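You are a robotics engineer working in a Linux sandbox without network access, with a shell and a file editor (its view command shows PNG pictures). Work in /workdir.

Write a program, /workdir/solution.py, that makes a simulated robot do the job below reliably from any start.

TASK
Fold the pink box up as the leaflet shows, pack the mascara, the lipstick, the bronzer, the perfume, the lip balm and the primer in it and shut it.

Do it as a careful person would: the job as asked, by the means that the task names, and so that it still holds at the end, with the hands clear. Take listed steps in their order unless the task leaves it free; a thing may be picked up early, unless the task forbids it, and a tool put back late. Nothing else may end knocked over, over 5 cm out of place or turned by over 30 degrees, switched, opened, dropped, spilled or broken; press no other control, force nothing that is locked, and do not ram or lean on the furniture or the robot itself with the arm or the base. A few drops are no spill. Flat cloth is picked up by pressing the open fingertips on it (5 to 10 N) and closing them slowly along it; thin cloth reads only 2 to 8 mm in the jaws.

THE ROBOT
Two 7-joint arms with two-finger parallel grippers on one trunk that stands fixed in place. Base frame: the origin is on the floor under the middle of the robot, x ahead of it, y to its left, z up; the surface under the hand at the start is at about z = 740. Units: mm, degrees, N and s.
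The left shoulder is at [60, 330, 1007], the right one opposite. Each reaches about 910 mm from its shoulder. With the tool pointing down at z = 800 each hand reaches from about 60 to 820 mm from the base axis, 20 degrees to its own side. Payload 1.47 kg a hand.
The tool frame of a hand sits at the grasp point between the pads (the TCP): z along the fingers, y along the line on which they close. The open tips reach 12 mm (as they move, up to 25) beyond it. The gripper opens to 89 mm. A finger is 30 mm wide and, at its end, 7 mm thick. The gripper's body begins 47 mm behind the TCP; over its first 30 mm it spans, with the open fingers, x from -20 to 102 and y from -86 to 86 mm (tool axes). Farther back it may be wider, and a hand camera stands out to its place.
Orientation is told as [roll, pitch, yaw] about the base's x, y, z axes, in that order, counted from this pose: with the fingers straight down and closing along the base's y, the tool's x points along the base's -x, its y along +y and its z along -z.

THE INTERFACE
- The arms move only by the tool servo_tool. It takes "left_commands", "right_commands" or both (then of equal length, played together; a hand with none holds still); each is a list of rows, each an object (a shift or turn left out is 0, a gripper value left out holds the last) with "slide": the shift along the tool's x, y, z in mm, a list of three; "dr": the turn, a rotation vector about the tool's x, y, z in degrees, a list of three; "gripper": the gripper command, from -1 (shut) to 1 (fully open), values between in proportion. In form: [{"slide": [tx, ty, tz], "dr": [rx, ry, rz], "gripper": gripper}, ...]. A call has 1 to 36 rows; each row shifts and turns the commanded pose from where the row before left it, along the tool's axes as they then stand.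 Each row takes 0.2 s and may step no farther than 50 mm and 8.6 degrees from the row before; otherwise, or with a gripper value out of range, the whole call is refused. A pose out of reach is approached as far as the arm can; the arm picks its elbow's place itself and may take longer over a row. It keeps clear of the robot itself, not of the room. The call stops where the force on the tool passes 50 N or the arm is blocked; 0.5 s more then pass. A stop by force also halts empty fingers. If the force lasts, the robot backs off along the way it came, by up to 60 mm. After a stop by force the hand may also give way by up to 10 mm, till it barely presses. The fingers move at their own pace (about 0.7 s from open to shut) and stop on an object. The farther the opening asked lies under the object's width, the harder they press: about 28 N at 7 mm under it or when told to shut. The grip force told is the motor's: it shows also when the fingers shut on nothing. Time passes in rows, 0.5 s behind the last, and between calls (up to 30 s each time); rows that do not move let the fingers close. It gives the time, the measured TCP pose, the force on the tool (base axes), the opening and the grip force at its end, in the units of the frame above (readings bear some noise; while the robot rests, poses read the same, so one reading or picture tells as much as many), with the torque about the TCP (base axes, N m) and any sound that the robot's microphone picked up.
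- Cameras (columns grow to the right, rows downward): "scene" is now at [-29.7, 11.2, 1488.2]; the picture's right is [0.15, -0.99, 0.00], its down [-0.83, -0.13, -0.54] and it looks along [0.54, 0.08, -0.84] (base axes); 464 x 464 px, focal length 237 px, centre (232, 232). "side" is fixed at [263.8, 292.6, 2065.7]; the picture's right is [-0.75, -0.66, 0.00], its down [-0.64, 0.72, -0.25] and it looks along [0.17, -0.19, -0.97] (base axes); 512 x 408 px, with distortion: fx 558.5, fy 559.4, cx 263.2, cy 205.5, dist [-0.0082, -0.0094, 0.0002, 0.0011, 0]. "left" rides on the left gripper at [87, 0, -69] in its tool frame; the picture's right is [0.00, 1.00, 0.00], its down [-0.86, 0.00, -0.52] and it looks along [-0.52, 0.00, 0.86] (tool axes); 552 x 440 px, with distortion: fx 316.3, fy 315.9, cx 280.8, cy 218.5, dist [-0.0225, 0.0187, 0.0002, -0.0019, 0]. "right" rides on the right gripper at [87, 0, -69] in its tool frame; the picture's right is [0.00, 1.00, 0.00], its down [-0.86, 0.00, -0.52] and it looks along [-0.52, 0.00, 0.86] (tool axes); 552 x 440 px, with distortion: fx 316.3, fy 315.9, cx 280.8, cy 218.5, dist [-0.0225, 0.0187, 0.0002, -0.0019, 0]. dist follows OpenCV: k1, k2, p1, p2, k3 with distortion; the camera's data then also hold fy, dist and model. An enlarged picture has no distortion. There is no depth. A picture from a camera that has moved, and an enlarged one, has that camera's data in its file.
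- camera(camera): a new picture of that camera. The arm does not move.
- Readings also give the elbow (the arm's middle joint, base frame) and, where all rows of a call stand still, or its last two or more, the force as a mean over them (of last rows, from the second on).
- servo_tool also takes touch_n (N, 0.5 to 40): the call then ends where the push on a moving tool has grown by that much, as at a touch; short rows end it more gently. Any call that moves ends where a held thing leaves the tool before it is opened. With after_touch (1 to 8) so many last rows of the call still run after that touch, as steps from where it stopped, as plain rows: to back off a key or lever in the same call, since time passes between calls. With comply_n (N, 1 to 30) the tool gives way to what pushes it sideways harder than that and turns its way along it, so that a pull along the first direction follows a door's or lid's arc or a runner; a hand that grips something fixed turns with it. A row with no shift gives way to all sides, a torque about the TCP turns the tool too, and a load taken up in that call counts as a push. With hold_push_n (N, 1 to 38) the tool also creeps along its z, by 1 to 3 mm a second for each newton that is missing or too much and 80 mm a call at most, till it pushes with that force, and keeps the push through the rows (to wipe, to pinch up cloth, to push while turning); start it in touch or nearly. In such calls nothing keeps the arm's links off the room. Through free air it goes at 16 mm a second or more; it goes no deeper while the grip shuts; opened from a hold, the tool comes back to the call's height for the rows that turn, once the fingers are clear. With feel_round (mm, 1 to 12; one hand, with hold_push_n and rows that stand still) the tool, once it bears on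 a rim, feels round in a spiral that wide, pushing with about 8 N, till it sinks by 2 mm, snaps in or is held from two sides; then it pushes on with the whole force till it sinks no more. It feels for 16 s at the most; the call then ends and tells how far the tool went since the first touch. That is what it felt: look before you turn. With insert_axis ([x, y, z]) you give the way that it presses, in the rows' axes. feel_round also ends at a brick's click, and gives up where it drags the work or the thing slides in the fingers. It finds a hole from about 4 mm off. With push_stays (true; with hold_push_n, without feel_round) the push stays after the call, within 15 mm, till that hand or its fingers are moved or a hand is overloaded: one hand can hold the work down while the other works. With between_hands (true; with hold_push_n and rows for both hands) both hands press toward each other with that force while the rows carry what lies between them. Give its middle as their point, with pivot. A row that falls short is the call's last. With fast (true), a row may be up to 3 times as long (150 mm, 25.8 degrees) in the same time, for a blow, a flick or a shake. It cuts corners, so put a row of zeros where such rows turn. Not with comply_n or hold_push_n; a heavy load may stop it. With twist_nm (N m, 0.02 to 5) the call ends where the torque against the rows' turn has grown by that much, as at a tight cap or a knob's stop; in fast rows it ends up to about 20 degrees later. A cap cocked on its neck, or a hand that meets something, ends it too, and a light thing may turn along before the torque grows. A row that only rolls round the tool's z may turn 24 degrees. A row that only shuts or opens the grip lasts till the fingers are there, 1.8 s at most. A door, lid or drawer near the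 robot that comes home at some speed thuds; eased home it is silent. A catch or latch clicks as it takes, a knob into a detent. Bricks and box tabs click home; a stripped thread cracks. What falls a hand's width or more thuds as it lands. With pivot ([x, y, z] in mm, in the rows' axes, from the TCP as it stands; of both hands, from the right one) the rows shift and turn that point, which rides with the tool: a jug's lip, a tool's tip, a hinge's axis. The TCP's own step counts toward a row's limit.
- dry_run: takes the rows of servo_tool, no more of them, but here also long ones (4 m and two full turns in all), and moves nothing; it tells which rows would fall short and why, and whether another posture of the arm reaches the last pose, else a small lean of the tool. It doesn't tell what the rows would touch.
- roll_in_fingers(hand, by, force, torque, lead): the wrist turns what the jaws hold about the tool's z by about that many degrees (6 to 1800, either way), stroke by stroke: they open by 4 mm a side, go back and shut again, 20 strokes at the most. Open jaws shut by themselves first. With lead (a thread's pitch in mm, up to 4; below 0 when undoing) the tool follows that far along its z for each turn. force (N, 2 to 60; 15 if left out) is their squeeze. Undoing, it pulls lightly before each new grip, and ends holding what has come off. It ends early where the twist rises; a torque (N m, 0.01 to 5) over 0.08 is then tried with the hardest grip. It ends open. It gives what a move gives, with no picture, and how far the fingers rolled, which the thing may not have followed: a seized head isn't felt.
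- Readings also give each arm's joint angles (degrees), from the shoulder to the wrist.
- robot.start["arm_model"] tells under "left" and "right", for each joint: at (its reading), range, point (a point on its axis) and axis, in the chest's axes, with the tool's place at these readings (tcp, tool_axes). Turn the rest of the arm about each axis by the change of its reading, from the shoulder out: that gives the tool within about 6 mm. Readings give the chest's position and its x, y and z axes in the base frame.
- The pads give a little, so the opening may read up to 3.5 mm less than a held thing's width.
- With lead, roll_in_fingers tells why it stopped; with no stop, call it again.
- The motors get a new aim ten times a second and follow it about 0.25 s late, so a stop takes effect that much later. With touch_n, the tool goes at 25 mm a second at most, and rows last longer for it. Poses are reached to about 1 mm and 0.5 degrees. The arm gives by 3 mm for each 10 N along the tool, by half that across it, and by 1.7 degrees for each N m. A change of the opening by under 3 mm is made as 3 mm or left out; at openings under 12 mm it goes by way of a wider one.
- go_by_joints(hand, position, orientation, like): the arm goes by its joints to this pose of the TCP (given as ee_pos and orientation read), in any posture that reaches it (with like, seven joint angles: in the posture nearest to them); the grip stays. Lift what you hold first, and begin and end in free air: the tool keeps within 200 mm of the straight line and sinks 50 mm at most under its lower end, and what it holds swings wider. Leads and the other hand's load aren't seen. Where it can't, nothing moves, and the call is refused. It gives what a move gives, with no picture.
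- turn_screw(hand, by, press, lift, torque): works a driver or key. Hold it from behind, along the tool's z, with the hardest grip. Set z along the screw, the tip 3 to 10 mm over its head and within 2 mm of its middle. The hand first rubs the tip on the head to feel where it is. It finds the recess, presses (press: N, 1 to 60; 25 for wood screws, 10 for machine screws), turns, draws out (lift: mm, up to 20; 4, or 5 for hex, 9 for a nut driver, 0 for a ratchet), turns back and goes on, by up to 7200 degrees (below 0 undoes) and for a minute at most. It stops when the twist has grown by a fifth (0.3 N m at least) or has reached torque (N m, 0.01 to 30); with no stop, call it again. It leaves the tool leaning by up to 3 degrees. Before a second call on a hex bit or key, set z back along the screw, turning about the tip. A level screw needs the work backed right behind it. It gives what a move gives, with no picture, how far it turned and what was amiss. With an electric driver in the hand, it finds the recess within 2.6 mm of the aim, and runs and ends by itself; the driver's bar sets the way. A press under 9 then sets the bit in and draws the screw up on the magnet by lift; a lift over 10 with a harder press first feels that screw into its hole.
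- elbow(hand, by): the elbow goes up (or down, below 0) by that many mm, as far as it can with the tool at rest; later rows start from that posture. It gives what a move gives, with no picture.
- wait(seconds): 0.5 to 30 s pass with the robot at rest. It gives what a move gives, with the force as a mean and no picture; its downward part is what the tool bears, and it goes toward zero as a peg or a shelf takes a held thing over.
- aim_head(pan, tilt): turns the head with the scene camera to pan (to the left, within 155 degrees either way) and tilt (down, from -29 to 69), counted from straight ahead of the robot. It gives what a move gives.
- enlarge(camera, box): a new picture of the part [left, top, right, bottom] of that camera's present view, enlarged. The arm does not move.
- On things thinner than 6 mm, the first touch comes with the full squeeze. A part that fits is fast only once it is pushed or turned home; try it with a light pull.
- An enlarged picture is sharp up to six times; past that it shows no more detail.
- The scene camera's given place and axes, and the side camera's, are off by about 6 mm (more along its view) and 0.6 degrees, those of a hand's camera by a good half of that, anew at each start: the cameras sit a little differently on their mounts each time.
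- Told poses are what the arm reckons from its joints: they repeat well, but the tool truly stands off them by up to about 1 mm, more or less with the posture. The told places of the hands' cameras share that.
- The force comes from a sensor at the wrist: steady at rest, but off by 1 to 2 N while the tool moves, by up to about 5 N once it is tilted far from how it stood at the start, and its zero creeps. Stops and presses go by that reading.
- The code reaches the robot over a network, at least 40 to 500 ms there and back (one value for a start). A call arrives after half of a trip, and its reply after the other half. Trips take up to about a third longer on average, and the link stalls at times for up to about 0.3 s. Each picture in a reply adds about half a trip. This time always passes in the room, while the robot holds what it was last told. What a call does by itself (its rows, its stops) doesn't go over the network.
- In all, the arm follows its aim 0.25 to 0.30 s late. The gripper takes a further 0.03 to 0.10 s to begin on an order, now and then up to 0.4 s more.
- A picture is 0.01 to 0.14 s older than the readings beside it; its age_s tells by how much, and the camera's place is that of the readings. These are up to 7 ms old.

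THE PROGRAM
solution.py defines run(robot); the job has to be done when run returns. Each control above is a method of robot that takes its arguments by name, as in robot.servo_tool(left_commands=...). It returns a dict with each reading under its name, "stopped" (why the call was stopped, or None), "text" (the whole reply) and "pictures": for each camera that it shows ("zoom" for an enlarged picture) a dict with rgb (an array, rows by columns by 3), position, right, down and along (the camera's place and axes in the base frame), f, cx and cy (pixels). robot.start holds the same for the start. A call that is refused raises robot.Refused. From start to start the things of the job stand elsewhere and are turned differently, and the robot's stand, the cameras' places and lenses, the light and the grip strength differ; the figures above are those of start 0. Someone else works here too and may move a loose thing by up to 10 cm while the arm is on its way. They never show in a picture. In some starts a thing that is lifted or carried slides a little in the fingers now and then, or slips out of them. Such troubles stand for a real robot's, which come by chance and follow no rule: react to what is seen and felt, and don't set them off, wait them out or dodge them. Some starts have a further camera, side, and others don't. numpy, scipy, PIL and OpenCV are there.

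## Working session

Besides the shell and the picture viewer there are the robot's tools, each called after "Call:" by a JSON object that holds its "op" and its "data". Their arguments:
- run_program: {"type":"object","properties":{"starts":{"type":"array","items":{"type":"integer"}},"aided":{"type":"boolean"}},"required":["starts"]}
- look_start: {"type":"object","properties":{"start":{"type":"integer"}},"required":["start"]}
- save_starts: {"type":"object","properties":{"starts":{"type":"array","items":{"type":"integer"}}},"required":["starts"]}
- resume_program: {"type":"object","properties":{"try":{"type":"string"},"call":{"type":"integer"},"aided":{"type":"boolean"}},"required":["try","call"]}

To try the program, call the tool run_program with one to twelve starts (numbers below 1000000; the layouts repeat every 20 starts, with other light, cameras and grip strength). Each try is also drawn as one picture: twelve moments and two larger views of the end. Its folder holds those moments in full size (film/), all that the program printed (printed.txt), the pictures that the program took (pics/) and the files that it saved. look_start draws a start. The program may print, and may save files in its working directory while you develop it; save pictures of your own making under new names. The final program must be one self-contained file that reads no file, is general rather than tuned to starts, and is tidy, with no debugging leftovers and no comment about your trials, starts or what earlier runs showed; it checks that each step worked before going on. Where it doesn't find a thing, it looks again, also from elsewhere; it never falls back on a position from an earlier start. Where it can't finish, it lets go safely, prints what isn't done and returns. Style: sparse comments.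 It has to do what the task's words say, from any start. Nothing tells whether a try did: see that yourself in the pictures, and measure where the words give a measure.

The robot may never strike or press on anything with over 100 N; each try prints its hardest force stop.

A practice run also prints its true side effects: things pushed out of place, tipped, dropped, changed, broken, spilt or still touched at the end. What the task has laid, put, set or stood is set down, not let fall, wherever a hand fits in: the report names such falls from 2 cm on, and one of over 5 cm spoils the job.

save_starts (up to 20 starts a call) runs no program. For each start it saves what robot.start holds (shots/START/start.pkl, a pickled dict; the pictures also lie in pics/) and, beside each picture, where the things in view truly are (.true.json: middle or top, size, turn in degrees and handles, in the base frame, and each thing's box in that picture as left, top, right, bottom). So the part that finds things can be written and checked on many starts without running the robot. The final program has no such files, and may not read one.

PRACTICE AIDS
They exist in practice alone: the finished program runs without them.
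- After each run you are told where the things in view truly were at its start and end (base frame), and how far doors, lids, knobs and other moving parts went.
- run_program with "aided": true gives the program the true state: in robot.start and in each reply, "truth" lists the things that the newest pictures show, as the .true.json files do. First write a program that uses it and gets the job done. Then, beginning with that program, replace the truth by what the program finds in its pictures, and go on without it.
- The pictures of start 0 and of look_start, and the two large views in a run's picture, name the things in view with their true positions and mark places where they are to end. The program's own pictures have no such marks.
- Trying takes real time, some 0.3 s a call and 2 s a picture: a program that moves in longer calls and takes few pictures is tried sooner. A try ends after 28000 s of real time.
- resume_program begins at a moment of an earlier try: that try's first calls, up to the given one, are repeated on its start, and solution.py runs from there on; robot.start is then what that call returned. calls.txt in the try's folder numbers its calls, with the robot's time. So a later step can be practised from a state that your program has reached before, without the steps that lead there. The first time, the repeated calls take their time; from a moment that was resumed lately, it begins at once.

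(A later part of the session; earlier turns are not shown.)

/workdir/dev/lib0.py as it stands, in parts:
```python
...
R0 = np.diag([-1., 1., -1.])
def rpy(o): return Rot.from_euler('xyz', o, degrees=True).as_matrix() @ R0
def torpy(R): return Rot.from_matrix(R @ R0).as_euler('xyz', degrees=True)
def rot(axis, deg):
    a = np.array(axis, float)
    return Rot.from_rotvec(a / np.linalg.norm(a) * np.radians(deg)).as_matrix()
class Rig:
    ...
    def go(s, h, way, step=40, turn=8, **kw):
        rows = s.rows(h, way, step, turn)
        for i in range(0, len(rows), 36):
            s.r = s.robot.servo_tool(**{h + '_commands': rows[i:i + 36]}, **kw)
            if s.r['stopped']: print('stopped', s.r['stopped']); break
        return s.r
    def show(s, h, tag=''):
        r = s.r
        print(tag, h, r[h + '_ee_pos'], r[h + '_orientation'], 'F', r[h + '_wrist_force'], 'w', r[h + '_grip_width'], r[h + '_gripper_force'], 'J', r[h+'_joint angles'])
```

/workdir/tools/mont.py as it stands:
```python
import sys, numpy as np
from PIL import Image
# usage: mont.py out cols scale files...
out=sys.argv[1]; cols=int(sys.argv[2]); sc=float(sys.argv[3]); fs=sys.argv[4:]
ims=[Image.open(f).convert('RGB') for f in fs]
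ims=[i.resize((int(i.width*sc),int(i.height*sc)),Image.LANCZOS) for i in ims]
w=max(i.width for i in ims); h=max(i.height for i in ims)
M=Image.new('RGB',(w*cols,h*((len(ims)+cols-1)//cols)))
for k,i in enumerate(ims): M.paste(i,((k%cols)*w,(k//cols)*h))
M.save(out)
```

Call:
{"op": "run_program", "data": {"starts": [0]}}

```text
start 0: the program ran to its end; ended at 7 s after 15 calls; force stops 0; side effects: none; picture: runs/004_start0/film.png
truly, at the start (base frame, mm): pink box middle [430.0, 180.0, 741.0], turned -91.0 degrees; mascara middle [505.0, -78.0, 757.0], turned -105.0 degrees; pink box inside top [431.0, 180.0, 743.0], turned -91.0 degrees; lipstick middle [582.0, -86.0, 758.0], turned -105.0 degrees; bronzer middle [425.0, -30.0, 757.0], turned -105.0 degrees; perfume middle [558.0, -177.0, 761.0], turned -105.0 degrees; lip balm middle [460.0, -163.0, 758.0], turned -105.0 degrees; primer middle [398.0, -122.0, 760.0], turned -105.0 degrees; pink box right side middle [428.0, 57.0, 741.0], turned to 0.0 degrees (shut 90.0, open 0.0); pink box back wall middle [523.0, 179.0, 741.0], turned to -0.0 degrees (shut 90.0, open 0.0); pink box right back ear middle [521.0, 56.0, 741.0], turned to 0.0 degrees (shut 90.0, open 0.0); pink box front wall middle [336.0, 181.0, 741.0], turned to -0.0 degrees (shut 90.0, open 0.0); pink box right front ear middle [333.0, 58.0, 741.0], turned to 0.0 degrees (shut 90.0, open 0.0); pink box wall top middle [311.0, 181.0, 741.0], turned to -0.0 degrees (shut 90.0, open 0.0); small work board middle [486.0, -104.0, 744.0], turned -105.0 degrees; pink box inner wall middle [287.0, 181.0, 741.0], turned to -0.0 degrees (shut 90.0, open 0.0)
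truly, at the end (base frame, mm): pink box middle [430.0, 180.0, 741.0], turned -91.0 degrees; mascara middle [505.0, -78.0, 757.0], turned -105.0 degrees; pink box inside top [431.0, 180.0, 743.0], turned -91.0 degrees; lipstick middle [582.0, -86.0, 758.0], turned -105.0 degrees; bronzer middle [425.0, -30.0, 757.0], turned -105.0 degrees; perfume middle [558.0, -177.0, 761.0], turned -105.0 degrees; lip balm middle [460.0, -163.0, 758.0], turned -105.0 degrees; primer middle [398.0, -122.0, 760.0], turned -105.0 degrees; pink box back wall middle [523.0, 179.0, 741.0], turned to -0.0 degrees (shut 90.0, open 0.0); pink box front wall middle [336.0, 181.0, 741.0], turned to -0.0 degrees (shut 90.0, open 0.0); pink box right side middle [428.0, 57.0, 741.0], turned to 0.0 degrees (shut 90.0, open 0.0); pink box left side middle [431.0, 303.0, 741.0], turned to 0.0 degrees (shut 90.0, open 0.0); pink box wall top middle [311.0, 181.0, 741.0], turned to -0.0 degrees (shut 90.0, open 0.0); pink box right back ear middle [521.0, 56.0, 741.0], turned to 0.0 degrees (shut 90.0, open 0.0); pink box left back ear middle [523.0, 302.0, 741.0], turned to 0.0 degrees (shut 90.0, open 0.0); pink box lid middle [611.0, 178.0, 741.0], turned to -0.0 degrees (shut 90.0, open 0.0)
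truly, parts that move: pink box right side turns from 90 (shut) to 0 (open) degrees: 0 at the start, 0 to 0 on the way, 0 at the end; pink box back wall turns from 90 (shut) to 0 (open) degrees: -0 at the start, -0 to -0 on the way, -0 at the end; pink box right back ear turns from 90 (shut) to 0 (open) degrees: 0 at the start, 0 to 0 on the way, 0 at the end; pink box front wall turns from 90 (shut) to 0 (open) degrees: -0 at the start, -0 to -0 on the way, -0 at the end; pink box right front ear turns from 90 (shut) to 0 (open) degrees: 0 at the start, 0 to 0 on the way, 0 at the end; pink box wall top turns from 90 (shut) to 0 (open) degrees: -0 at the start, -0 to -0 on the way, -0 at the end; pink box inner wall turns from 90 (shut) to 0 (open) degrees: -0 at the start, -0 to -0 on the way, -0 at the end; pink box lid turns from 90 (shut) to 0 (open) degrees: -0 at the start, -0 to -0 on the way, -0 at the end
 left [639.9, 99.9, 950.2] [0.0, -47.9, 0.1] F [0.3, 0.3, 0.8] w 88.8 0.0 J [47.3, 14.2, -28.3, 118.6, -69.8, 10.6, -92.1]
 left [450.0, 179.8, 949.7] [-0.1, 24.9, -0.4] F [0.1, 0.0, -0.6] w 88.8 0.1 J [28.1, 10.8, -12.1, 105.5, 8.7, 88.1, -166.7]
```

```bash
cd /workdir; d=$(ls -d runs/* | tail -1); python3 tools/mont.py pics/m.png 4 0.9 $(ls $d/pics/*.png | grep -v 000_)
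```

```text
(no output)
```

View /workdir/pics/m.png

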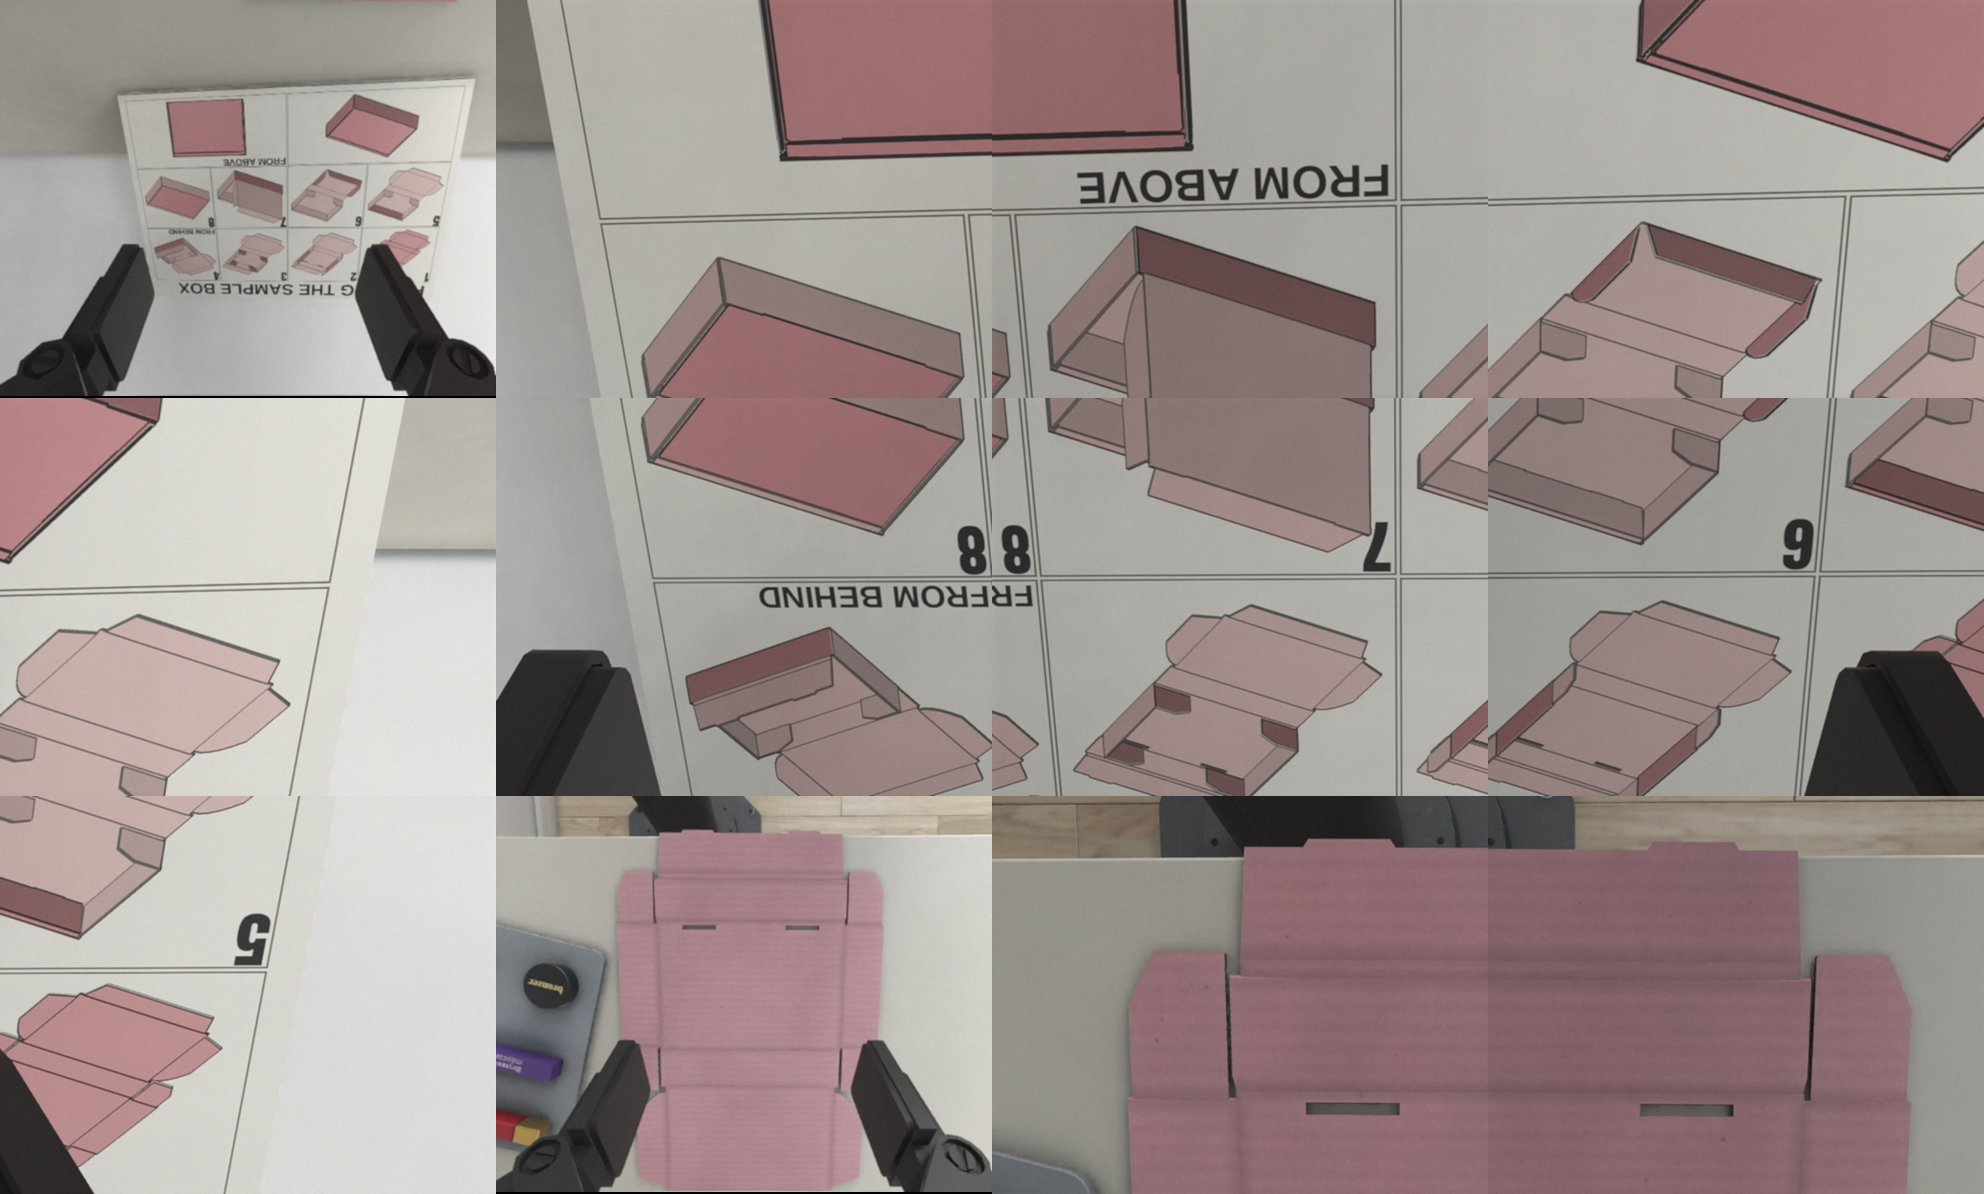

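```bash
cd /workdir; cat >> dev/lib0.py <<'EOF'
def proj(cam, P):
    d = np.asarray(P, float) - np.array(cam['position'])
    z = d @ np.array(cam['along'])
    return np.stack([cam['cx'] + cam['f'] * (d @ np.array(cam['right'])) / z, cam['cy'] + cam.get('fy', cam['f']) * (d @ np.array(cam['down'])) / z], -1)
def zoom_at(robot, name, P, half):
    cam = robot.start['pictures'][name]
    u, v = proj(cam, P)
    return robot.enlarge(camera=name, box=[int(u - half), int(v - half), int(u + half), int(v + half)])
def angles(r):
    return {t['name'][9:]: t['now'] for t in r.get('truth', []) if 'now' in t}
def boxof(r):
    return [(t['centre'], t['yaw'], t['tilt']) for t in r.get('truth', []) if t['name'] == 'pink box']
def grip(w): return float(np.clip(w / 44.5 - 1, -1, 1))
EOF
cat > dev/e1.py <<'EOF'
def run(robot):
    g = Rig(robot)
    cam = robot.start['pictures']['scene']
    c = np.array(cam['position']); al = np.array(cam['along']); dn = np.array(cam['down']); rt = np.array(cam['right'])
    g.go('right', [([400,-350,1040], rpy([0,0,0]))])
    P = c + al*620
    P = np.array([450, 80, 1000.])
    view = (P - c)/np.linalg.norm(P-c)
    y = np.cross([0,0,1], view); y/=np.linalg.norm(y)
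    z = np.cross(view, y); z = -z if z[2]>0 else z
    R = np.column_stack([np.cross(y,z), y, z])
    print(torpy(R))
    for w in (89, 40, 15, 0):
        g.go('left', [(P, R, grip(w))]*6); g.show('left')
        zoom_at(robot, 'scene', P - z*40, 38)
    R2 = R @ rot([0,0,1], -90)
    g.go('left', [(P, R2, -1)]); g.show('left')
    zoom_at(robot, 'scene', P - z*40, 38)
    g.go('left', [([430,400,800], R0, -1)]); g.show('left')
    for w in (0, 20, 50, 89):
        g.go('left', [([430,400,775], R0, grip(w))]*5); g.show('left')
        g.go('left', [([430,400,740], R0, grip(w))], step=2, touch_n=3); g.show('left', 'touch'); print(g.r['text'][-300:])
        g.r = robot.wait(seconds=1); g.show('left', 'wait')
        g.go('left', [([430,400,775], R0)])
EOF
cat dev/lib0.py dev/e1.py > solution.py
cat > tools/last.sh <<'EOF'
#!/bin/bash
ls -d /workdir/runs/* | sort -t/ -k4 -n | tail -1
EOF
chmod +x tools/last.sh
```

```text
(no output)
```

Call:
{"op": "run_program", "data": {"starts": [0], "aided": true}}

```text
start 0: the program ran to its end; ended at 43 s after 28 calls; force stops 0; side effects: none; picture: runs/005_start0/film.png
truly, at the start (base frame, mm): pink box middle [430.0, 180.0, 741.0], turned -91.0 degrees; mascara middle [505.0, -78.0, 757.0], turned -105.0 degrees; pink box inside top [431.0, 180.0, 743.0], turned -91.0 degrees; lipstick middle [582.0, -86.0, 758.0], turned -105.0 degrees; bronzer middle [425.0, -30.0, 757.0], turned -105.0 degrees; perfume middle [558.0, -177.0, 761.0], turned -105.0 degrees; lip balm middle [460.0, -163.0, 758.0], turned -105.0 degrees; primer middle [398.0, -122.0, 760.0], turned -105.0 degrees; pink box right side middle [428.0, 57.0, 741.0], turned to 0.0 degrees (shut 90.0, open 0.0); pink box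 back wall middle [523.0, 179.0, 741.0], turned to -0.0 degrees (shut 90.0, open 0.0); pink box right back ear middle [521.0, 56.0, 741.0], turned to 0.0 degrees (shut 90.0, open 0.0); pink box front wall middle [336.0, 181.0, 741.0], turned to -0.0 degrees (shut 90.0, open 0.0); pink box right front ear middle [333.0, 58.0, 741.0], turned to 0.0 degrees (shut 90.0, open 0.0); pink box wall top middle [311.0, 181.0, 741.0], turned to -0.0 degrees (shut 90.0, open 0.0); small work board middle [486.0, -104.0, 744.0], turned -105.0 degrees; pink box inner wall middle [287.0, 181.0, 741.0], turned to -0.0 degrees (shut 90.0, open 0.0)
truly, at the end (base frame, mm): pink box middle [430.0, 180.0, 741.0], turned -91.0 degrees; mascara middle [505.0, -78.0, 757.0], turned -105.0 degrees; pink box inside top [431.0, 180.0, 743.0], turned -91.0 degrees; lipstick middle [582.0, -86.0, 758.0], turned -105.0 degrees; bronzer middle [425.0, -30.0, 757.0], turned -105.0 degrees; perfume middle [558.0, -177.0, 761.0], turned -105.0 degrees; lip balm middle [460.0, -163.0, 758.0], turned -105.0 degrees; primer middle [398.0, -122.0, 760.0], turned -105.0 degrees; pink box left side middle [431.0, 303.0, 741.0], turned to 0.0 degrees (shut 90.0, open 0.0); pink box left front ear middle [335.0, 304.0, 741.0], turned to 0.0 degrees (shut 90.0, open 0.0); pink box left back ear middle [523.0, 302.0, 741.0], turned to 0.0 degrees (shut 90.0, open 0.0); pink box left lid wing middle [615.0, 291.0, 741.0], turned to 0.0 degrees (shut 90.0, open 0.0); pink box front wall middle [336.0, 181.0, 741.0], turned to -0.0 degrees (shut 90.0, open 0.0); pink box back wall middle [523.0, 179.0, 741.0], turned to -0.0 degrees (shut 90.0, open 0.0); pink box wall top middle [311.0, 181.0, 741.0], turned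 to -0.0 degrees (shut 90.0, open 0.0); pink box inner wall middle [287.0, 181.0, 741.0], turned to -0.0 degrees (shut 90.0, open 0.0)
truly, parts that move: pink box right side turns from 90 (shut) to 0 (open) degrees: 0 at the start, 0 to 0 on the way, 0 at the end; pink box back wall turns from 90 (shut) to 0 (open) degrees: -0 at the start, -0 to -0 on the way, -0 at the end; pink box right back ear turns from 90 (shut) to 0 (open) degrees: 0 at the start, 0 to 0 on the way, 0 at the end; pink box front wall turns from 90 (shut) to 0 (open) degrees: -0 at the start, -0 to -0 on the way, -0 at the end; pink box right front ear turns from 90 (shut) to 0 (open) degrees: 0 at the start, 0 to 0 on the way, 0 at the end; pink box wall top turns from 90 (shut) to 0 (open) degrees: -0 at the start, -0 to -0 on the way, -0 at the end; pink box inner wall turns from 90 (shut) to 0 (open) degrees: -0 at the start, -0 to -0 on the way, -0 at the end; pink box lid turns from 90 (shut) to 0 (open) degrees: -0 at the start, -0 to -0 on the way, -0 at the end
4, -107.4, 146.4, -39.7, 33.1, -162.0]
stopped stopped in row 7 (left hand): the force on the tool changed by as much as was asked; the commanded pose now lies on the row's line, as far along as the tool got
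touch left [430.0, 400.6, 765.1] [0.1, -0.2, -0.2] F [0.0, -0.1, 0.4] w 19.9 0.1 J [95.5, -22.7, -111.4, 146.0, -42.3, 32.3, -160.2]
ion: [-0.0, 0.3, 1007.2]
chest axes: [[1.0, 0.0, 0.0], [0.0, 1.0, -0.0003], [0.0, 0.0003, 1.0]]
head pan, tilt: [8.8, 57.0]
stops so far: 1
stopped in row 7 (left hand): the force on the tool changed by as much as was asked; the commanded pose now lies on the row's line, as far along as the tool got
wait left [429.8, 400.7, 765.1] [0.1, -0.3, -0.1] F [0.2, -0.1, 0.5] w 19.9 0.0 J [95.5, -22.7, -111.4, 146.1, -42.3, 32.2, -160.2]
 left [430.2, 400.0, 775.3] [0.0, 0.2, 0.3] F [-0.4, -0.1, 0.1] w 49.9 0.0 J [91.3, -23.1, -106.3, 145.6, -41.1, 35.0, -160.4]
stopped stopped in row 8 (left hand): the force on the tool changed by as much as was asked; the commanded pose now lies on the row's line, as far along as the tool got
touch left [430.1, 400.3, 762.7] [0.0, 0.2, 0.3] F [-0.5, -0.4, 0.8] w 49.9 0.0 J [95.6, -24.6, -111.5, 145.3, -44.5, 33.6, -158.1]
ion: [-0.0, 0.3, 1007.2]
chest axes: [[1.0, 0.0, 0.0], [0.0, 1.0, -0.0003], [0.0, 0.0003, 1.0]]
head pan, tilt: [8.8, 57.0]
stops so far: 1
stopped in row 8 (left hand): the force on the tool changed by as much as was asked; the commanded pose now lies on the row's line, as far along as the tool got
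wait left [430.1, 400.3, 762.7] [0.0, 0.2, 0.3] F [-0.2, -0.4, 0.7] w 49.9 0.2 J [95.5, -24.6, -111.5, 145.3, -44.5, 33.6, -158.2]
 left [430.0, 400.0, 775.0] [-0.2, 0.2, 0.3] F [-0.1, 0.1, -0.3] w 88.8 0.1 J [90.9, -23.5, -106.2, 145.6, -41.6, 35.0, -160.3]
stopped stopped in row 14 (left hand): the force on the tool changed by as much as was asked; the commanded pose now lies on the row's line, as far along as the tool got
touch left [430.2, 400.8, 752.2] [-0.1, 0.2, -0.2] F [-0.3, -0.5, 0.7] w 88.8 0.0 J [98.4, -26.4, -115.1, 144.9, -47.9, 32.8, -156.4]
on: [-0.0, 0.3, 1007.2]
chest axes: [[1.0, 0.0, 0.0], [0.0, 1.0, -0.0003], [0.0, 0.0003, 1.0]]
head pan, tilt: [8.8, 57.0]
stops so far: 1
stopped in row 14 (left hand): the force on the tool changed by as much as was asked; the commanded pose now lies on the row's line, as far along as the tool got
wait left [430.2, 400.2, 752.3] [-0.1, 0.2, -0.2] F [-0.3, -0.2, 0.5] w 88.8 0.1 J [98.4, -26.4, -115.0, 144.9, -47.8, 32.9, -156.4]
```

```bash
cd /workdir; d=$(tools/last.sh); grep -a " left \[" $d/printed.txt | cut -c1-110; python3 tools/mont.py pics/m.png 3 1.2 $(ls $d/pics/*.png | grep -v 000_); cat $d/pics/*zoom.json
```

```text
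 left [450.1, 80.6, 1000.2] [0.0, 45.2, 8.0] F [0.1, 0.3, -0.8] w 88.8 0.0 J [34.7, 32.8, -20.7, 72.3, 29.3, 1
 left [450.1, 79.9, 999.9] [0.0, 45.2, 8.2] F [0.1, 0.2, -0.8] w 40.1 0.0 J [34.7, 32.7, -20.7, 72.5, 29.4, 11
 left [450.1, 80.1, 999.9] [0.0, 45.2, 8.2] F [0.1, 0.3, -0.8] w 14.9 0.0 J [34.7, 32.6, -20.7, 72.6, 29.4, 11
 left [450.2, 79.4, 999.9] [-0.1, 45.2, 8.2] F [-0.2, 0.1, -0.8] w 0.0 22.8 J [34.7, 32.7, -20.7, 72.5, 29.4, 
 left [448.8, 80.3, 999.8] [45.4, -0.4, 98.3] F [0.0, 0.2, -0.9] w 0.0 23.0 J [45.1, 36.3, -37.6, 71.5, 35.8, 
 left [431.8, 398.8, 798.2] [-0.5, -0.2, -0.2] F [-0.3, -0.1, 0.1] w 0.0 22.1 J [85.0, -11.9, -98.0, 147.1, -2
 left [430.5, 400.6, 775.3] [0.1, -0.1, -0.1] F [-0.3, 0.0, 0.0] w 0.0 22.7 J [97.2, -15.9, -111.8, 147.0, -30
touch left [430.6, 400.3, 764.3] [0.0, -0.1, -0.1] F [-0.1, 0.1, 1.0] w 0.0 22.6 J [97.2, -21.9, -112.9, 145.9
wait left [430.5, 400.2, 764.3] [0.1, -0.1, -0.1] F [0.0, 0.2, 0.8] w 0.0 22.3 J [97.2, -21.8, -112.9, 146.0, 
 left [429.7, 400.1, 773.9] [0.1, -0.3, -0.2] F [-0.1, 0.0, -0.1] w 19.9 0.1 J [92.1, -21.4, -107.4, 146.4, -3
touch left [430.0, 400.6, 765.1] [0.1, -0.2, -0.2] F [0.0, -0.1, 0.4] w 19.9 0.1 J [95.5, -22.7, -111.4, 146.0
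wait left [429.8, 400.7, 765.1] [0.1, -0.3, -0.1] F [0.2, -0.1, 0.5] w 19.9 0.0 J [95.5, -22.7, -111.4, 146.1,
 left [430.2, 400.0, 775.3] [0.0, 0.2, 0.3] F [-0.4, -0.1, 0.1] w 49.9 0.0 J [91.3, -23.1, -106.3, 145.6, -41.
touch left [430.1, 400.3, 762.7] [0.0, 0.2, 0.3] F [-0.5, -0.4, 0.8] w 49.9 0.0 J [95.6, -24.6, -111.5, 145.3,
wait left [430.1, 400.3, 762.7] [0.0, 0.2, 0.3] F [-0.2, -0.4, 0.7] w 49.9 0.2 J [95.5, -24.6, -111.5, 145.3, 
 left [430.0, 400.0, 775.0] [-0.2, 0.2, 0.3] F [-0.1, 0.1, -0.3] w 88.8 0.1 J [90.9, -23.5, -106.2, 145.6, -41
touch left [430.2, 400.8, 752.2] [-0.1, 0.2, -0.2] F [-0.3, -0.5, 0.7] w 88.8 0.0 J [98.4, -26.4, -115.1, 144.
wait left [430.2, 400.2, 752.3] [-0.1, 0.2, -0.2] F [-0.3, -0.2, 0.5] w 88.8 0.1 J [98.4, -26.4, -115.0, 144.9
{"position": [-29.8, 11.6, 1488.2], "right": [0.1537, -0.9881, 0.0003], "down": [-0.829, -0.1292, -0.5441], "along": [0.5377, 0.0834, -0.839], "f": 1444.8, "cx": 219.8, "cy": 628.8, "age_s": 0.097}{"position": [-29.8, 11.6, 1488.2], "right": [0.1537, -0.9881, 0.0003], "down": [-0.829, -0.1292, -0.5441], "along": [0.5377, 0.0834, -0.839], "f": 1444.8, "cx": 219.8, "cy": 628.8, "age_s": 0.111}{"position": [-29.8, 11.6, 1488.2], "right": [0.1537, -0.9881, 0.0003], "down": [-0.829, -0.1292, -0.5441], "along": [0.5377, 0.0834, -0.839], "f": 1444.8, "cx": 219.8, "cy": 628.8, "age_s": 0.091}{"position": [-29.8, 11.6, 1488.2], "right": [0.1537, -0.9881, 0.0003], "down": [-0.829, -0.1292, -0.5441], "along": [0.5377, 0.0834, -0.839], "f": 1444.8, "cx": 219.8, "cy": 628.8, "age_s": 0.081}{"position": [-29.8, 11.6, 1488.2], "right": [0.1537, -0.9881, 0.0003], "down": [-0.829, -0.1291, -0.5441], "along": [0.5377, 0.0834, -0.839], "f": 1444.8, "cx": 219.8, "cy": 628.8, "age_s": 0.105}
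```

View /workdir/pics/m.png

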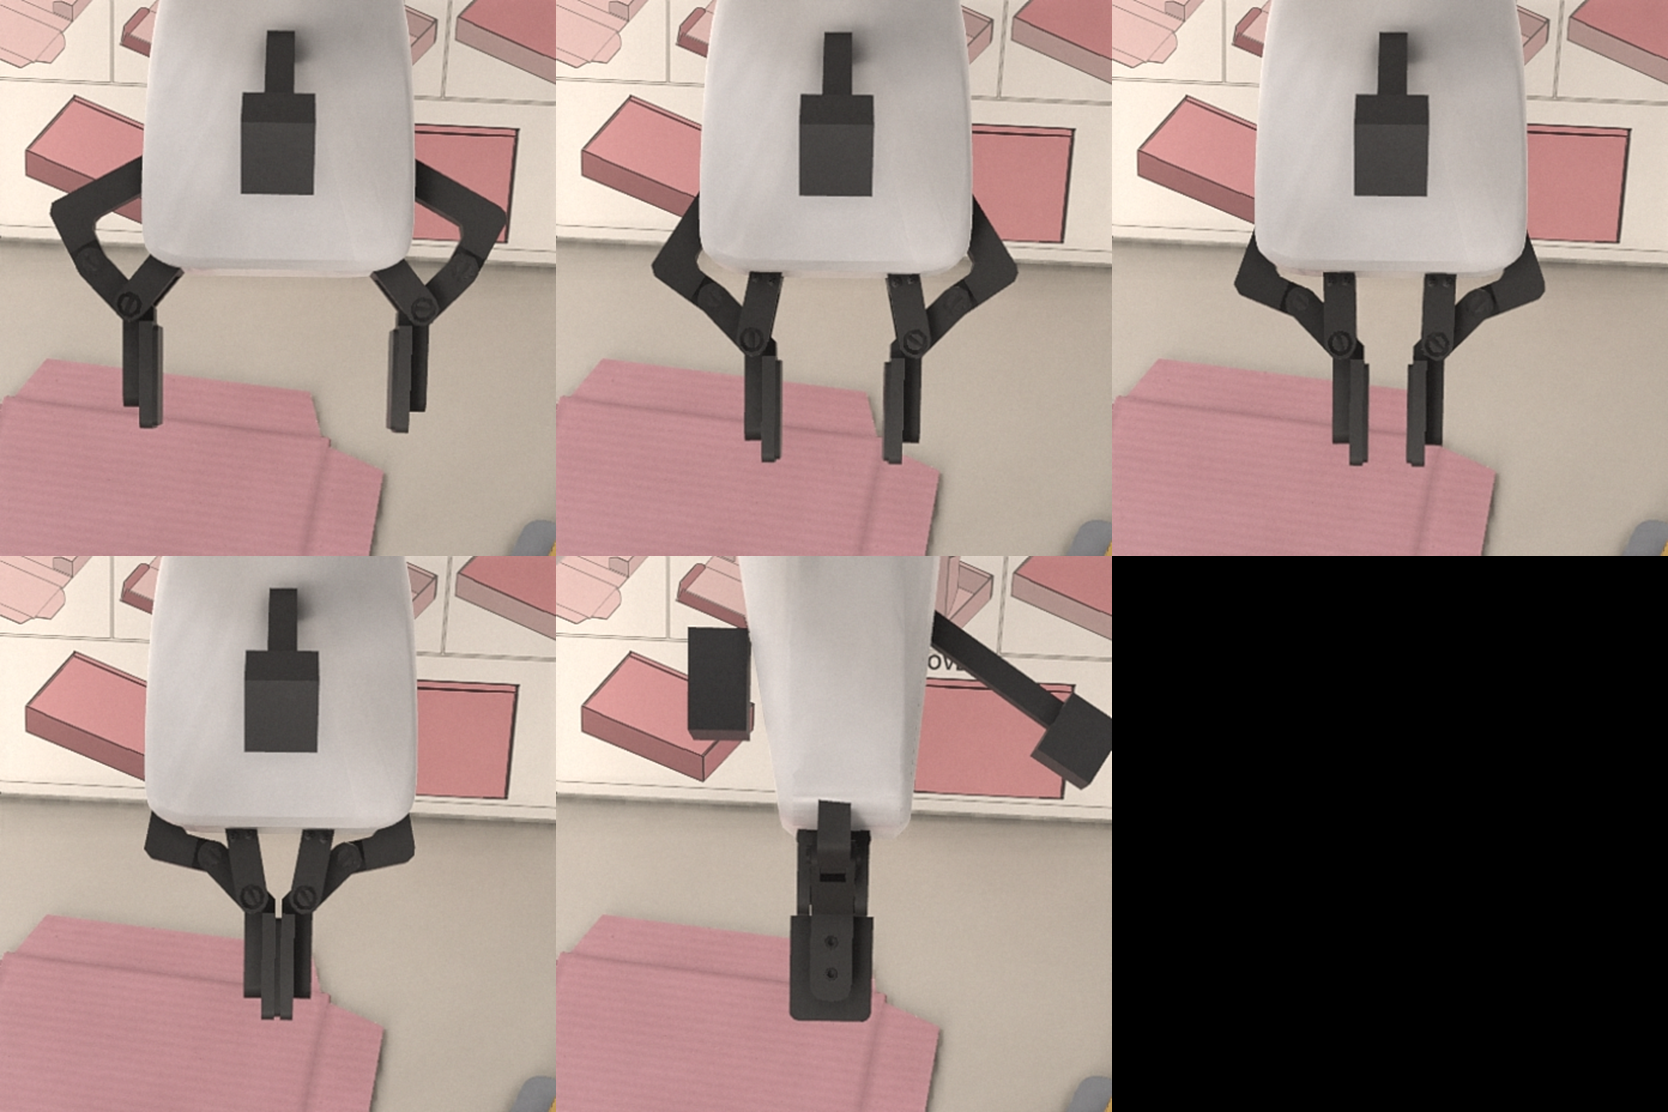

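```bash
cd /workdir; cat > dev/lib0.py <<'EOF'
import numpy as np, cv2, time, sys
from scipy.spatial.transform import Rotation as Rot, Slerp
R0 = np.diag([-1., 1., -1.])
def rpy(o): return Rot.from_euler('xyz', o, degrees=True).as_matrix() @ R0
def torpy(R): return Rot.from_matrix(R @ R0).as_euler('xyz', degrees=True)
def rot(axis, deg):
    a = np.array(axis, float)
    return Rot.from_rotvec(a / np.linalg.norm(a) * np.radians(deg)).as_matrix()
X, Y, Z = np.eye(3)
def reach(w): return 25.1 - 56.7 + np.sqrt(56.7**2 - ((w - 17) / 2)**2)
def grip(w): return float(np.clip(w / 44.5 - 1, -1, 1))
LOG = []
def log(*a):
    with open('log.txt', 'a') as f: print(*a, file=f)
class Rig:
    def __init__(s, robot):
        s.robot = robot; s.r = robot.start
        s.c = np.array([430., 180., 740.]); s.Q = np.eye(3)
        s.cmd = {}
    def frame(s, c, yaw):
        s.c = np.array([c[0], c[1], 740.]); s.Q = rot(Z, yaw)
    def pose(s, h):
        "tool pose in the box frame"
        return s.Q.T @ (np.array(s.r[h + '_ee_pos'], float) - s.c), s.Q.T @ rpy(s.r[h + '_orientation'])
    def rows(s, h, way, step=40, turn=8):
        p, R = s.pose(h); out = []
        for w in way:
            q, Q = np.array(w[0], float), w[1]
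            g = w[2] if len(w) > 2 else None
            rv = Rot.from_matrix(R.T @ Q).as_rotvec()
            n = max(1, int(np.ceil(max(np.linalg.norm(q - p) / step, np.degrees(np.linalg.norm(rv)) / turn))))
            d = (q - p) / n
            for i in range(n):
                row = {'slide': (R.T @ d).tolist(), 'dr': np.degrees(rv / n).tolist()}
                if g is not None: row['gripper'] = grip(g)
                out.append(row); R = R @ Rot.from_rotvec(rv / n).as_matrix()
            p = q
        return out
    def go(s, h, way, step=40, turn=8, **kw):
        rows = s.rows(h, way, step, turn)
        for i in range(0, len(rows), 36):
            s.r = s.robot.servo_tool(**{h + '_commands': rows[i:i + 36]}, **kw)
            if s.note(): break
        return s.r
    def note(s):
        t = s.r['text']
        extra = [l for l in t.split('\n') if not l.startswith(('clock', 'left_', 'right_', 'chest', 'head', 'stops so', 'left joints', 'right joints'))]
        if extra: log('   #', ' | '.join(e[:150] for e in extra))
        return s.r['stopped']
    def go2(s, wl, wr, step=40, turn=8, **kw):
        a, b = s.rows('left', wl, step, turn), s.rows('right', wr, step, turn)
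        n = max(len(a), len(b)); a += [{}] * (n - len(a)); b += [{}] * (n - len(b))
        for i in range(0, n, 36):
            s.r = s.robot.servo_tool(left_commands=a[i:i + 36], right_commands=b[i:i + 36], **kw)
            if s.note(): break
    def show(s, h, tag=''):
        r = s.r; p, R = s.pose(h)
        log(tag, h[0], np.round(p, 1), np.round(torpy(R), 1), 'F', np.round(s.Q.T @ r[h + '_wrist_force'], 1), 'w', r[h + '_grip_width'], r[h + '_gripper_force'])
    def see(s, tag='', cam='side', half=None, at=(0,0,20)):
        if half:
            r = zoom_at(s.robot, cam, s.c + s.Q @ np.array(at, float), half)
        else: r = s.robot.camera(camera=cam)
        log(tag, 'SEE', angles(r), boxof(r))
        return r
def at(P, R, w, side=0, dx=0, dz=0):
    "pose that puts the tip of a pad's inner face (side +-1) at P"
    return (np.array(P, float) - R @ np.array([dx, side * w / 2, reach(w) + dz]), R, w)
def proj(cam, P):
    d = np.asarray(P, float) - np.array(cam['position'])
    z = d @ np.array(cam['along'])
    return np.stack([cam['cx'] + cam['f'] * (d @ np.array(cam['right'])) / z, cam['cy'] + cam.get('fy', cam['f']) * (d @ np.array(cam['down'])) / z], -1)
def zoom_at(robot, name, P, half):
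    cam = robot.start['pictures'].get(name) or robot.camera(camera=name)['pictures'][name]
    u, v = proj(cam, P)
    return robot.enlarge(camera=name, box=[int(u - half), int(v - half), int(u + half), int(v + half)])
SH = {'right': 'R', 'left': 'L', 'back': 'b', 'front': 'f'}
def angles(r):
    return ' '.join('%s=%g' % (''.join(SH.get(w, w) for w in t['name'][9:].split()), t['now']) for t in sorted(r.get('truth', []), key=lambda t: t['name']) if 'now' in t)
def boxof(r):
    return [(t['centre'], t['yaw'], t['tilt']) for t in r.get('truth', []) if t['name'] == 'pink box']
EOF
cat > dev/e1.py <<'EOF'
def run(robot):
    g = Rig(robot); g.frame([429.8, 180], -0.6)
    Rh = rot(X, 20) @ R0
    Rl = rot(X, -10) @ R0
    g.go2([at([0,155,40], Rl, 89, 1)], [at([0,-30,150], Rh, 0), at([0,-30,12], Rh, 0)])
    g.show('left'); g.show('right')
    g.go('right', [at([0,-30,0], Rh, 0)], step=2, touch_n=3); g.show('right')
    g.r = robot.servo_tool(right_commands=[{}]*4, hold_push_n=12, push_stays=True); g.note(); g.show('right')
    g.go('left', [at([0,155,8], Rl, 89, 1)])
    g.go('left', [at([0,155,-4], Rl, 89, 1)], step=2, touch_n=2); g.show('left')
    p, R = g.pose('left'); tip = p + R @ np.array([0, 44.5, reach(89)]); log('tip', tip)
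    z0 = tip[2] + 0.3
    g.go('left', [at([0,140,z0], Rl, 89, 1)], step=1, touch_n=3); g.show('left')
    p, R = g.pose('left'); tip = p + R @ np.array([0, 44.5, reach(89)]); log('tip', tip)
    g.see('touch', 'scene', 40, (0,60,20))
    L = tip[1] - 101.5
    for a in (5, 10, 20, 35, 50):
        g.go('left', [at([0,101.5 + L*np.cos(np.radians(a)) - 1 - a/25, z0 + (L-4)*np.sin(np.radians(a))], Rl, 89, 1)], step=2); g.show('left', a); g.show('right')
        g.see(a, 'scene', 40, (0,60,20))
    g.go('left', [at([0,170,40], Rl, 89, 1)], step=10); g.show('left')
    g.see('released', 'scene', 40, (0,60,20))
EOF
cat > tools/mk.sh <<'EOF'
#!/bin/bash
cd /workdir; cat dev/lib0.py dev/$1.py > solution.py
EOF
cat > tools/res.sh <<'EOF'
#!/bin/bash
cd /workdir; d=$(tools/last.sh); echo $d; cat $(find $d -name log.txt); grep -a -A12 Traceback $d/printed.txt
f=$(ls $d/pics/*.png 2>/dev/null| grep -v 000_); [ -n "$f" ] && python3 tools/mont.py pics/m.png ${1:-4} ${2:-0.8} $f
EOF
chmod +x tools/*.sh; tools/mk.sh e1
```

```text
(no output)
```

Call:
{"op": "run_program", "data": {"starts": [0], "aided": true}}

```text
start 0: the program ran to its end; ended at 21 s after 19 calls; force stops 0; side effects: sample box is still touched; picture: runs/006_start0/film.png
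truly, at the start (base frame, mm): pink box middle [430.0, 180.0, 741.0], turned -91.0 degrees; mascara middle [505.0, -78.0, 757.0], turned -105.0 degrees; pink box inside top [431.0, 180.0, 743.0], turned -91.0 degrees; lipstick middle [582.0, -86.0, 758.0], turned -105.0 degrees; bronzer middle [425.0, -30.0, 757.0], turned -105.0 degrees; perfume middle [558.0, -177.0, 761.0], turned -105.0 degrees; lip balm middle [460.0, -163.0, 758.0], turned -105.0 degrees; primer middle [398.0, -122.0, 760.0], turned -105.0 degrees; pink box right side middle [428.0, 57.0, 741.0], turned to 0.0 degrees (shut 90.0, open 0.0); pink box back wall middle [523.0, 179.0, 741.0], turned to -0.0 degrees (shut 90.0, open 0.0); pink box right back ear middle [521.0, 56.0, 741.0], turned to 0.0 degrees (shut 90.0, open 0.0); pink box front wall middle [336.0, 181.0, 741.0], turned to -0.0 degrees (shut 90.0, open 0.0); pink box right front ear middle [333.0, 58.0, 741.0], turned to 0.0 degrees (shut 90.0, open 0.0); pink box wall top middle [311.0, 181.0, 741.0], turned to -0.0 degrees (shut 90.0, open 0.0); small work board middle [486.0, -104.0, 744.0], turned -105.0 degrees; pink box inner wall middle [287.0, 181.0, 741.0], turned to -0.0 degrees (shut 90.0, open 0.0)
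truly, at the end (base frame, mm): pink box middle [432.0, 184.0, 741.0], turned -91.0 degrees; mascara middle [505.0, -78.0, 757.0], turned -105.0 degrees; pink box inside top [434.0, 184.0, 743.0], turned -91.0 degrees; lipstick middle [582.0, -86.0, 758.0], turned -105.0 degrees; bronzer middle [425.0, -30.0, 757.0], turned -105.0 degrees; perfume middle [558.0, -177.0, 761.0], turned -105.0 degrees; lip balm middle [460.0, -163.0, 758.0], turned -105.0 degrees; primer middle [398.0, -122.0, 760.0], turned -105.0 degrees; pink box left side middle [434.0, 308.0, 742.0], turned to 0.0 degrees (shut 90.0, open 0.0); pink box right side middle [431.0, 61.0, 742.0], turned to 0.0 degrees (shut 90.0, open 0.0); pink box front wall middle [339.0, 185.0, 742.0], turned to 0.0 degrees (shut 90.0, open 0.0); pink box back wall middle [526.0, 183.0, 741.0], turned to 0.0 degrees (shut 90.0, open 0.0); pink box left front ear middle [338.0, 308.0, 742.0], turned to 0.0 degrees (shut 90.0, open 0.0); pink box left back ear middle [526.0, 306.0, 742.0], turned to 0.0 degrees (shut 90.0, open 0.0); pink box wall top middle [314.0, 186.0, 742.0], turned to -0.0 degrees (shut 90.0, open 0.0); pink box right back ear middle [524.0, 61.0, 742.0], turned to 0.0 degrees (shut 90.0, open 0.0)
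truly, parts that move: pink box right side turns from 90 (shut) to 0 (open) degrees: 0 at the start, 0 to 0 on the way, 0 at the end; pink box back wall turns from 90 (shut) to 0 (open) degrees: -0 at the start, -0 to -0 on the way, 0 at the end; pink box right back ear turns from 90 (shut) to 0 (open) degrees: 0 at the start, 0 to 0 on the way, 0 at the end; pink box front wall turns from 90 (shut) to 0 (open) degrees: -0 at the start, -0 to -0 on the way, 0 at the end; pink box right front ear turns from 90 (shut) to 0 (open) degrees: 0 at the start, 0 to 0 on the way, 0 at the end; pink box wall top turns from 90 (shut) to 0 (open) degrees: -0 at the start, -0 to -0 on the way, -0 at the end; pink box inner wall turns from 90 (shut) to 0 (open) degrees: -0 at the start, -0 to -0 on the way, -0 at the end; pink box left side turns from 90 (shut) to 0 (open) degrees: 0 at the start, 0 to 0 on the way, 0 at the end
```

```bash
cd /workdir; tools/res.sh
```

```text
/workdir/runs/006_start0
 l [  0.2 112.8  59.1] [-9.8  0.1 -0.1] F [0.1 0.5 0.1] w 88.8 0.1
 r [  0.6 -37.9  34.7] [19.9  0.1  0. ] F [ 0.1 -0.6  0. ] w 0.0 19.0
   # stopped in row 6 (right hand): the force on the tool changed by as much as was asked; the commanded pose now lies on the row's line, as far along as t
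 r [ -0.1 -38.   27.2] [19.9  0.1  0. ] F [-0.3  0.2  0.6] w 0.0 19.3
 r [  1.6 -35.1  26.2] [20.3 -0.4 -0.1] F [-1.7 -3.7 10.3] w 0.0 18.8
   # stopped in row 6 (left hand): the force on the tool changed by as much as was asked; the commanded pose now lies on the row's line, as far along as th
 l [  0.  113.4  20.9] [-10.2   0.   -0.1] F [-0.3 -0.3  0.9] w 88.8 0.0
tip [8.51012612e-02 1.55041646e+02 1.00748714e+00]
   # stopped in row 5 (left hand): the force on the tool changed by as much as was asked; the commanded pose now lies on the row's line, as far along as th
 l [  0.3 110.6  20.8] [-10.2   0.   -0.1] F [-0.1  0.4 -0.1] w 88.8 0.0
tip [  0.41440581 152.24494109   0.90748714]
touch SEE bwall=0 fwall=0 Lbear=0 Lfear=0 Lside=0 Rbear=0 Rside=0 walltop=-0 [([432.0, 184.0, 741.0], -91.0, 0)]
5 l [ -0.9 108.9  24.3] [-9.7  0.   0.4] F [-0.   0.5 -0.2] w 88.8 0.0
 r [  2.  -34.3  26.2] [20.4 -0.4 -0.1] F [-1.8 -4.2 12.1] w 0.0 18.6
5 SEE bwall=0 fwall=0 Lbear=0 Lfear=0 Lside=0 Rbear=0 Rside=0 walltop=-0 [([432.0, 184.0, 741.0], -91.0, 0)]
10 l [ -0.  108.1  29.5] [-10.2  -0.1  -0.1] F [-0.1  0.4 -0.2] w 88.8 0.0
 r [  2.  -34.3  26.2] [20.4 -0.4 -0.1] F [-1.7 -4.3 11.9] w 0.0 18.5
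10 SEE bwall=0 fwall=0 Lbear=0 Lfear=0 Lside=0 Rbear=0 Rside=0 walltop=-0 [([432.0, 184.0, 741.0], -91.0, 0)]
20 l [  0.8 106.8  37.1] [-10.2  -0.1  -0.1] F [ 0.2  0.3 -0.1] w 88.8 0.0
 r [  2.  -34.2  26.2] [20.4 -0.4 -0.1] F [-1.6 -3.6 11.7] w 0.0 18.7
20 SEE bwall=0 fwall=0 Lbear=0 Lfear=0 Lside=0 Rbear=0 Rside=0 walltop=-0 [([432.0, 184.0, 741.0], -91.0, 0)]
35 l [ 0.2 98.2 47.8] [-9.7  0.  -0.1] F [-0.2  0.4 -0.3] w 88.8 0.1
 r [  2.  -34.2  26.2] [20.5 -0.5 -0.1] F [-1.3 -3.4 12.6] w 0.0 18.9
35 SEE bwall=0 fwall=0 Lbear=0 Lfear=0 Lside=0 Rbear=0 Rside=0 walltop=-0 [([432.0, 184.0, 741.0], -91.0, 0)]
50 l [-0.2 89.3 56.8] [-9.7  0.  -0.1] F [-0.   0.3 -0.2] w 88.8 0.1
 r [  2.  -34.2  26.2] [20.5 -0.5 -0.1] F [-0.7 -2.8 12.4] w 0.0 18.7
50 SEE bwall=0 fwall=0 Lbear=0 Lfear=0 Lside=0 Rbear=0 Rside=0 walltop=-0 [([432.0, 184.0, 741.0], -91.0, 0)]
 l [ -0.4 128.3  59.4] [-10.3  -0.1  -0.1] F [-0.1  0.2  0. ] w 88.8 0.0
released SEE bwall=0 fwall=0 Lbear=0 Lfear=0 Lside=0 Rbear=0 Rside=0 walltop=-0 [([432.0, 184.0, 741.0], -91.0, 0)]
```

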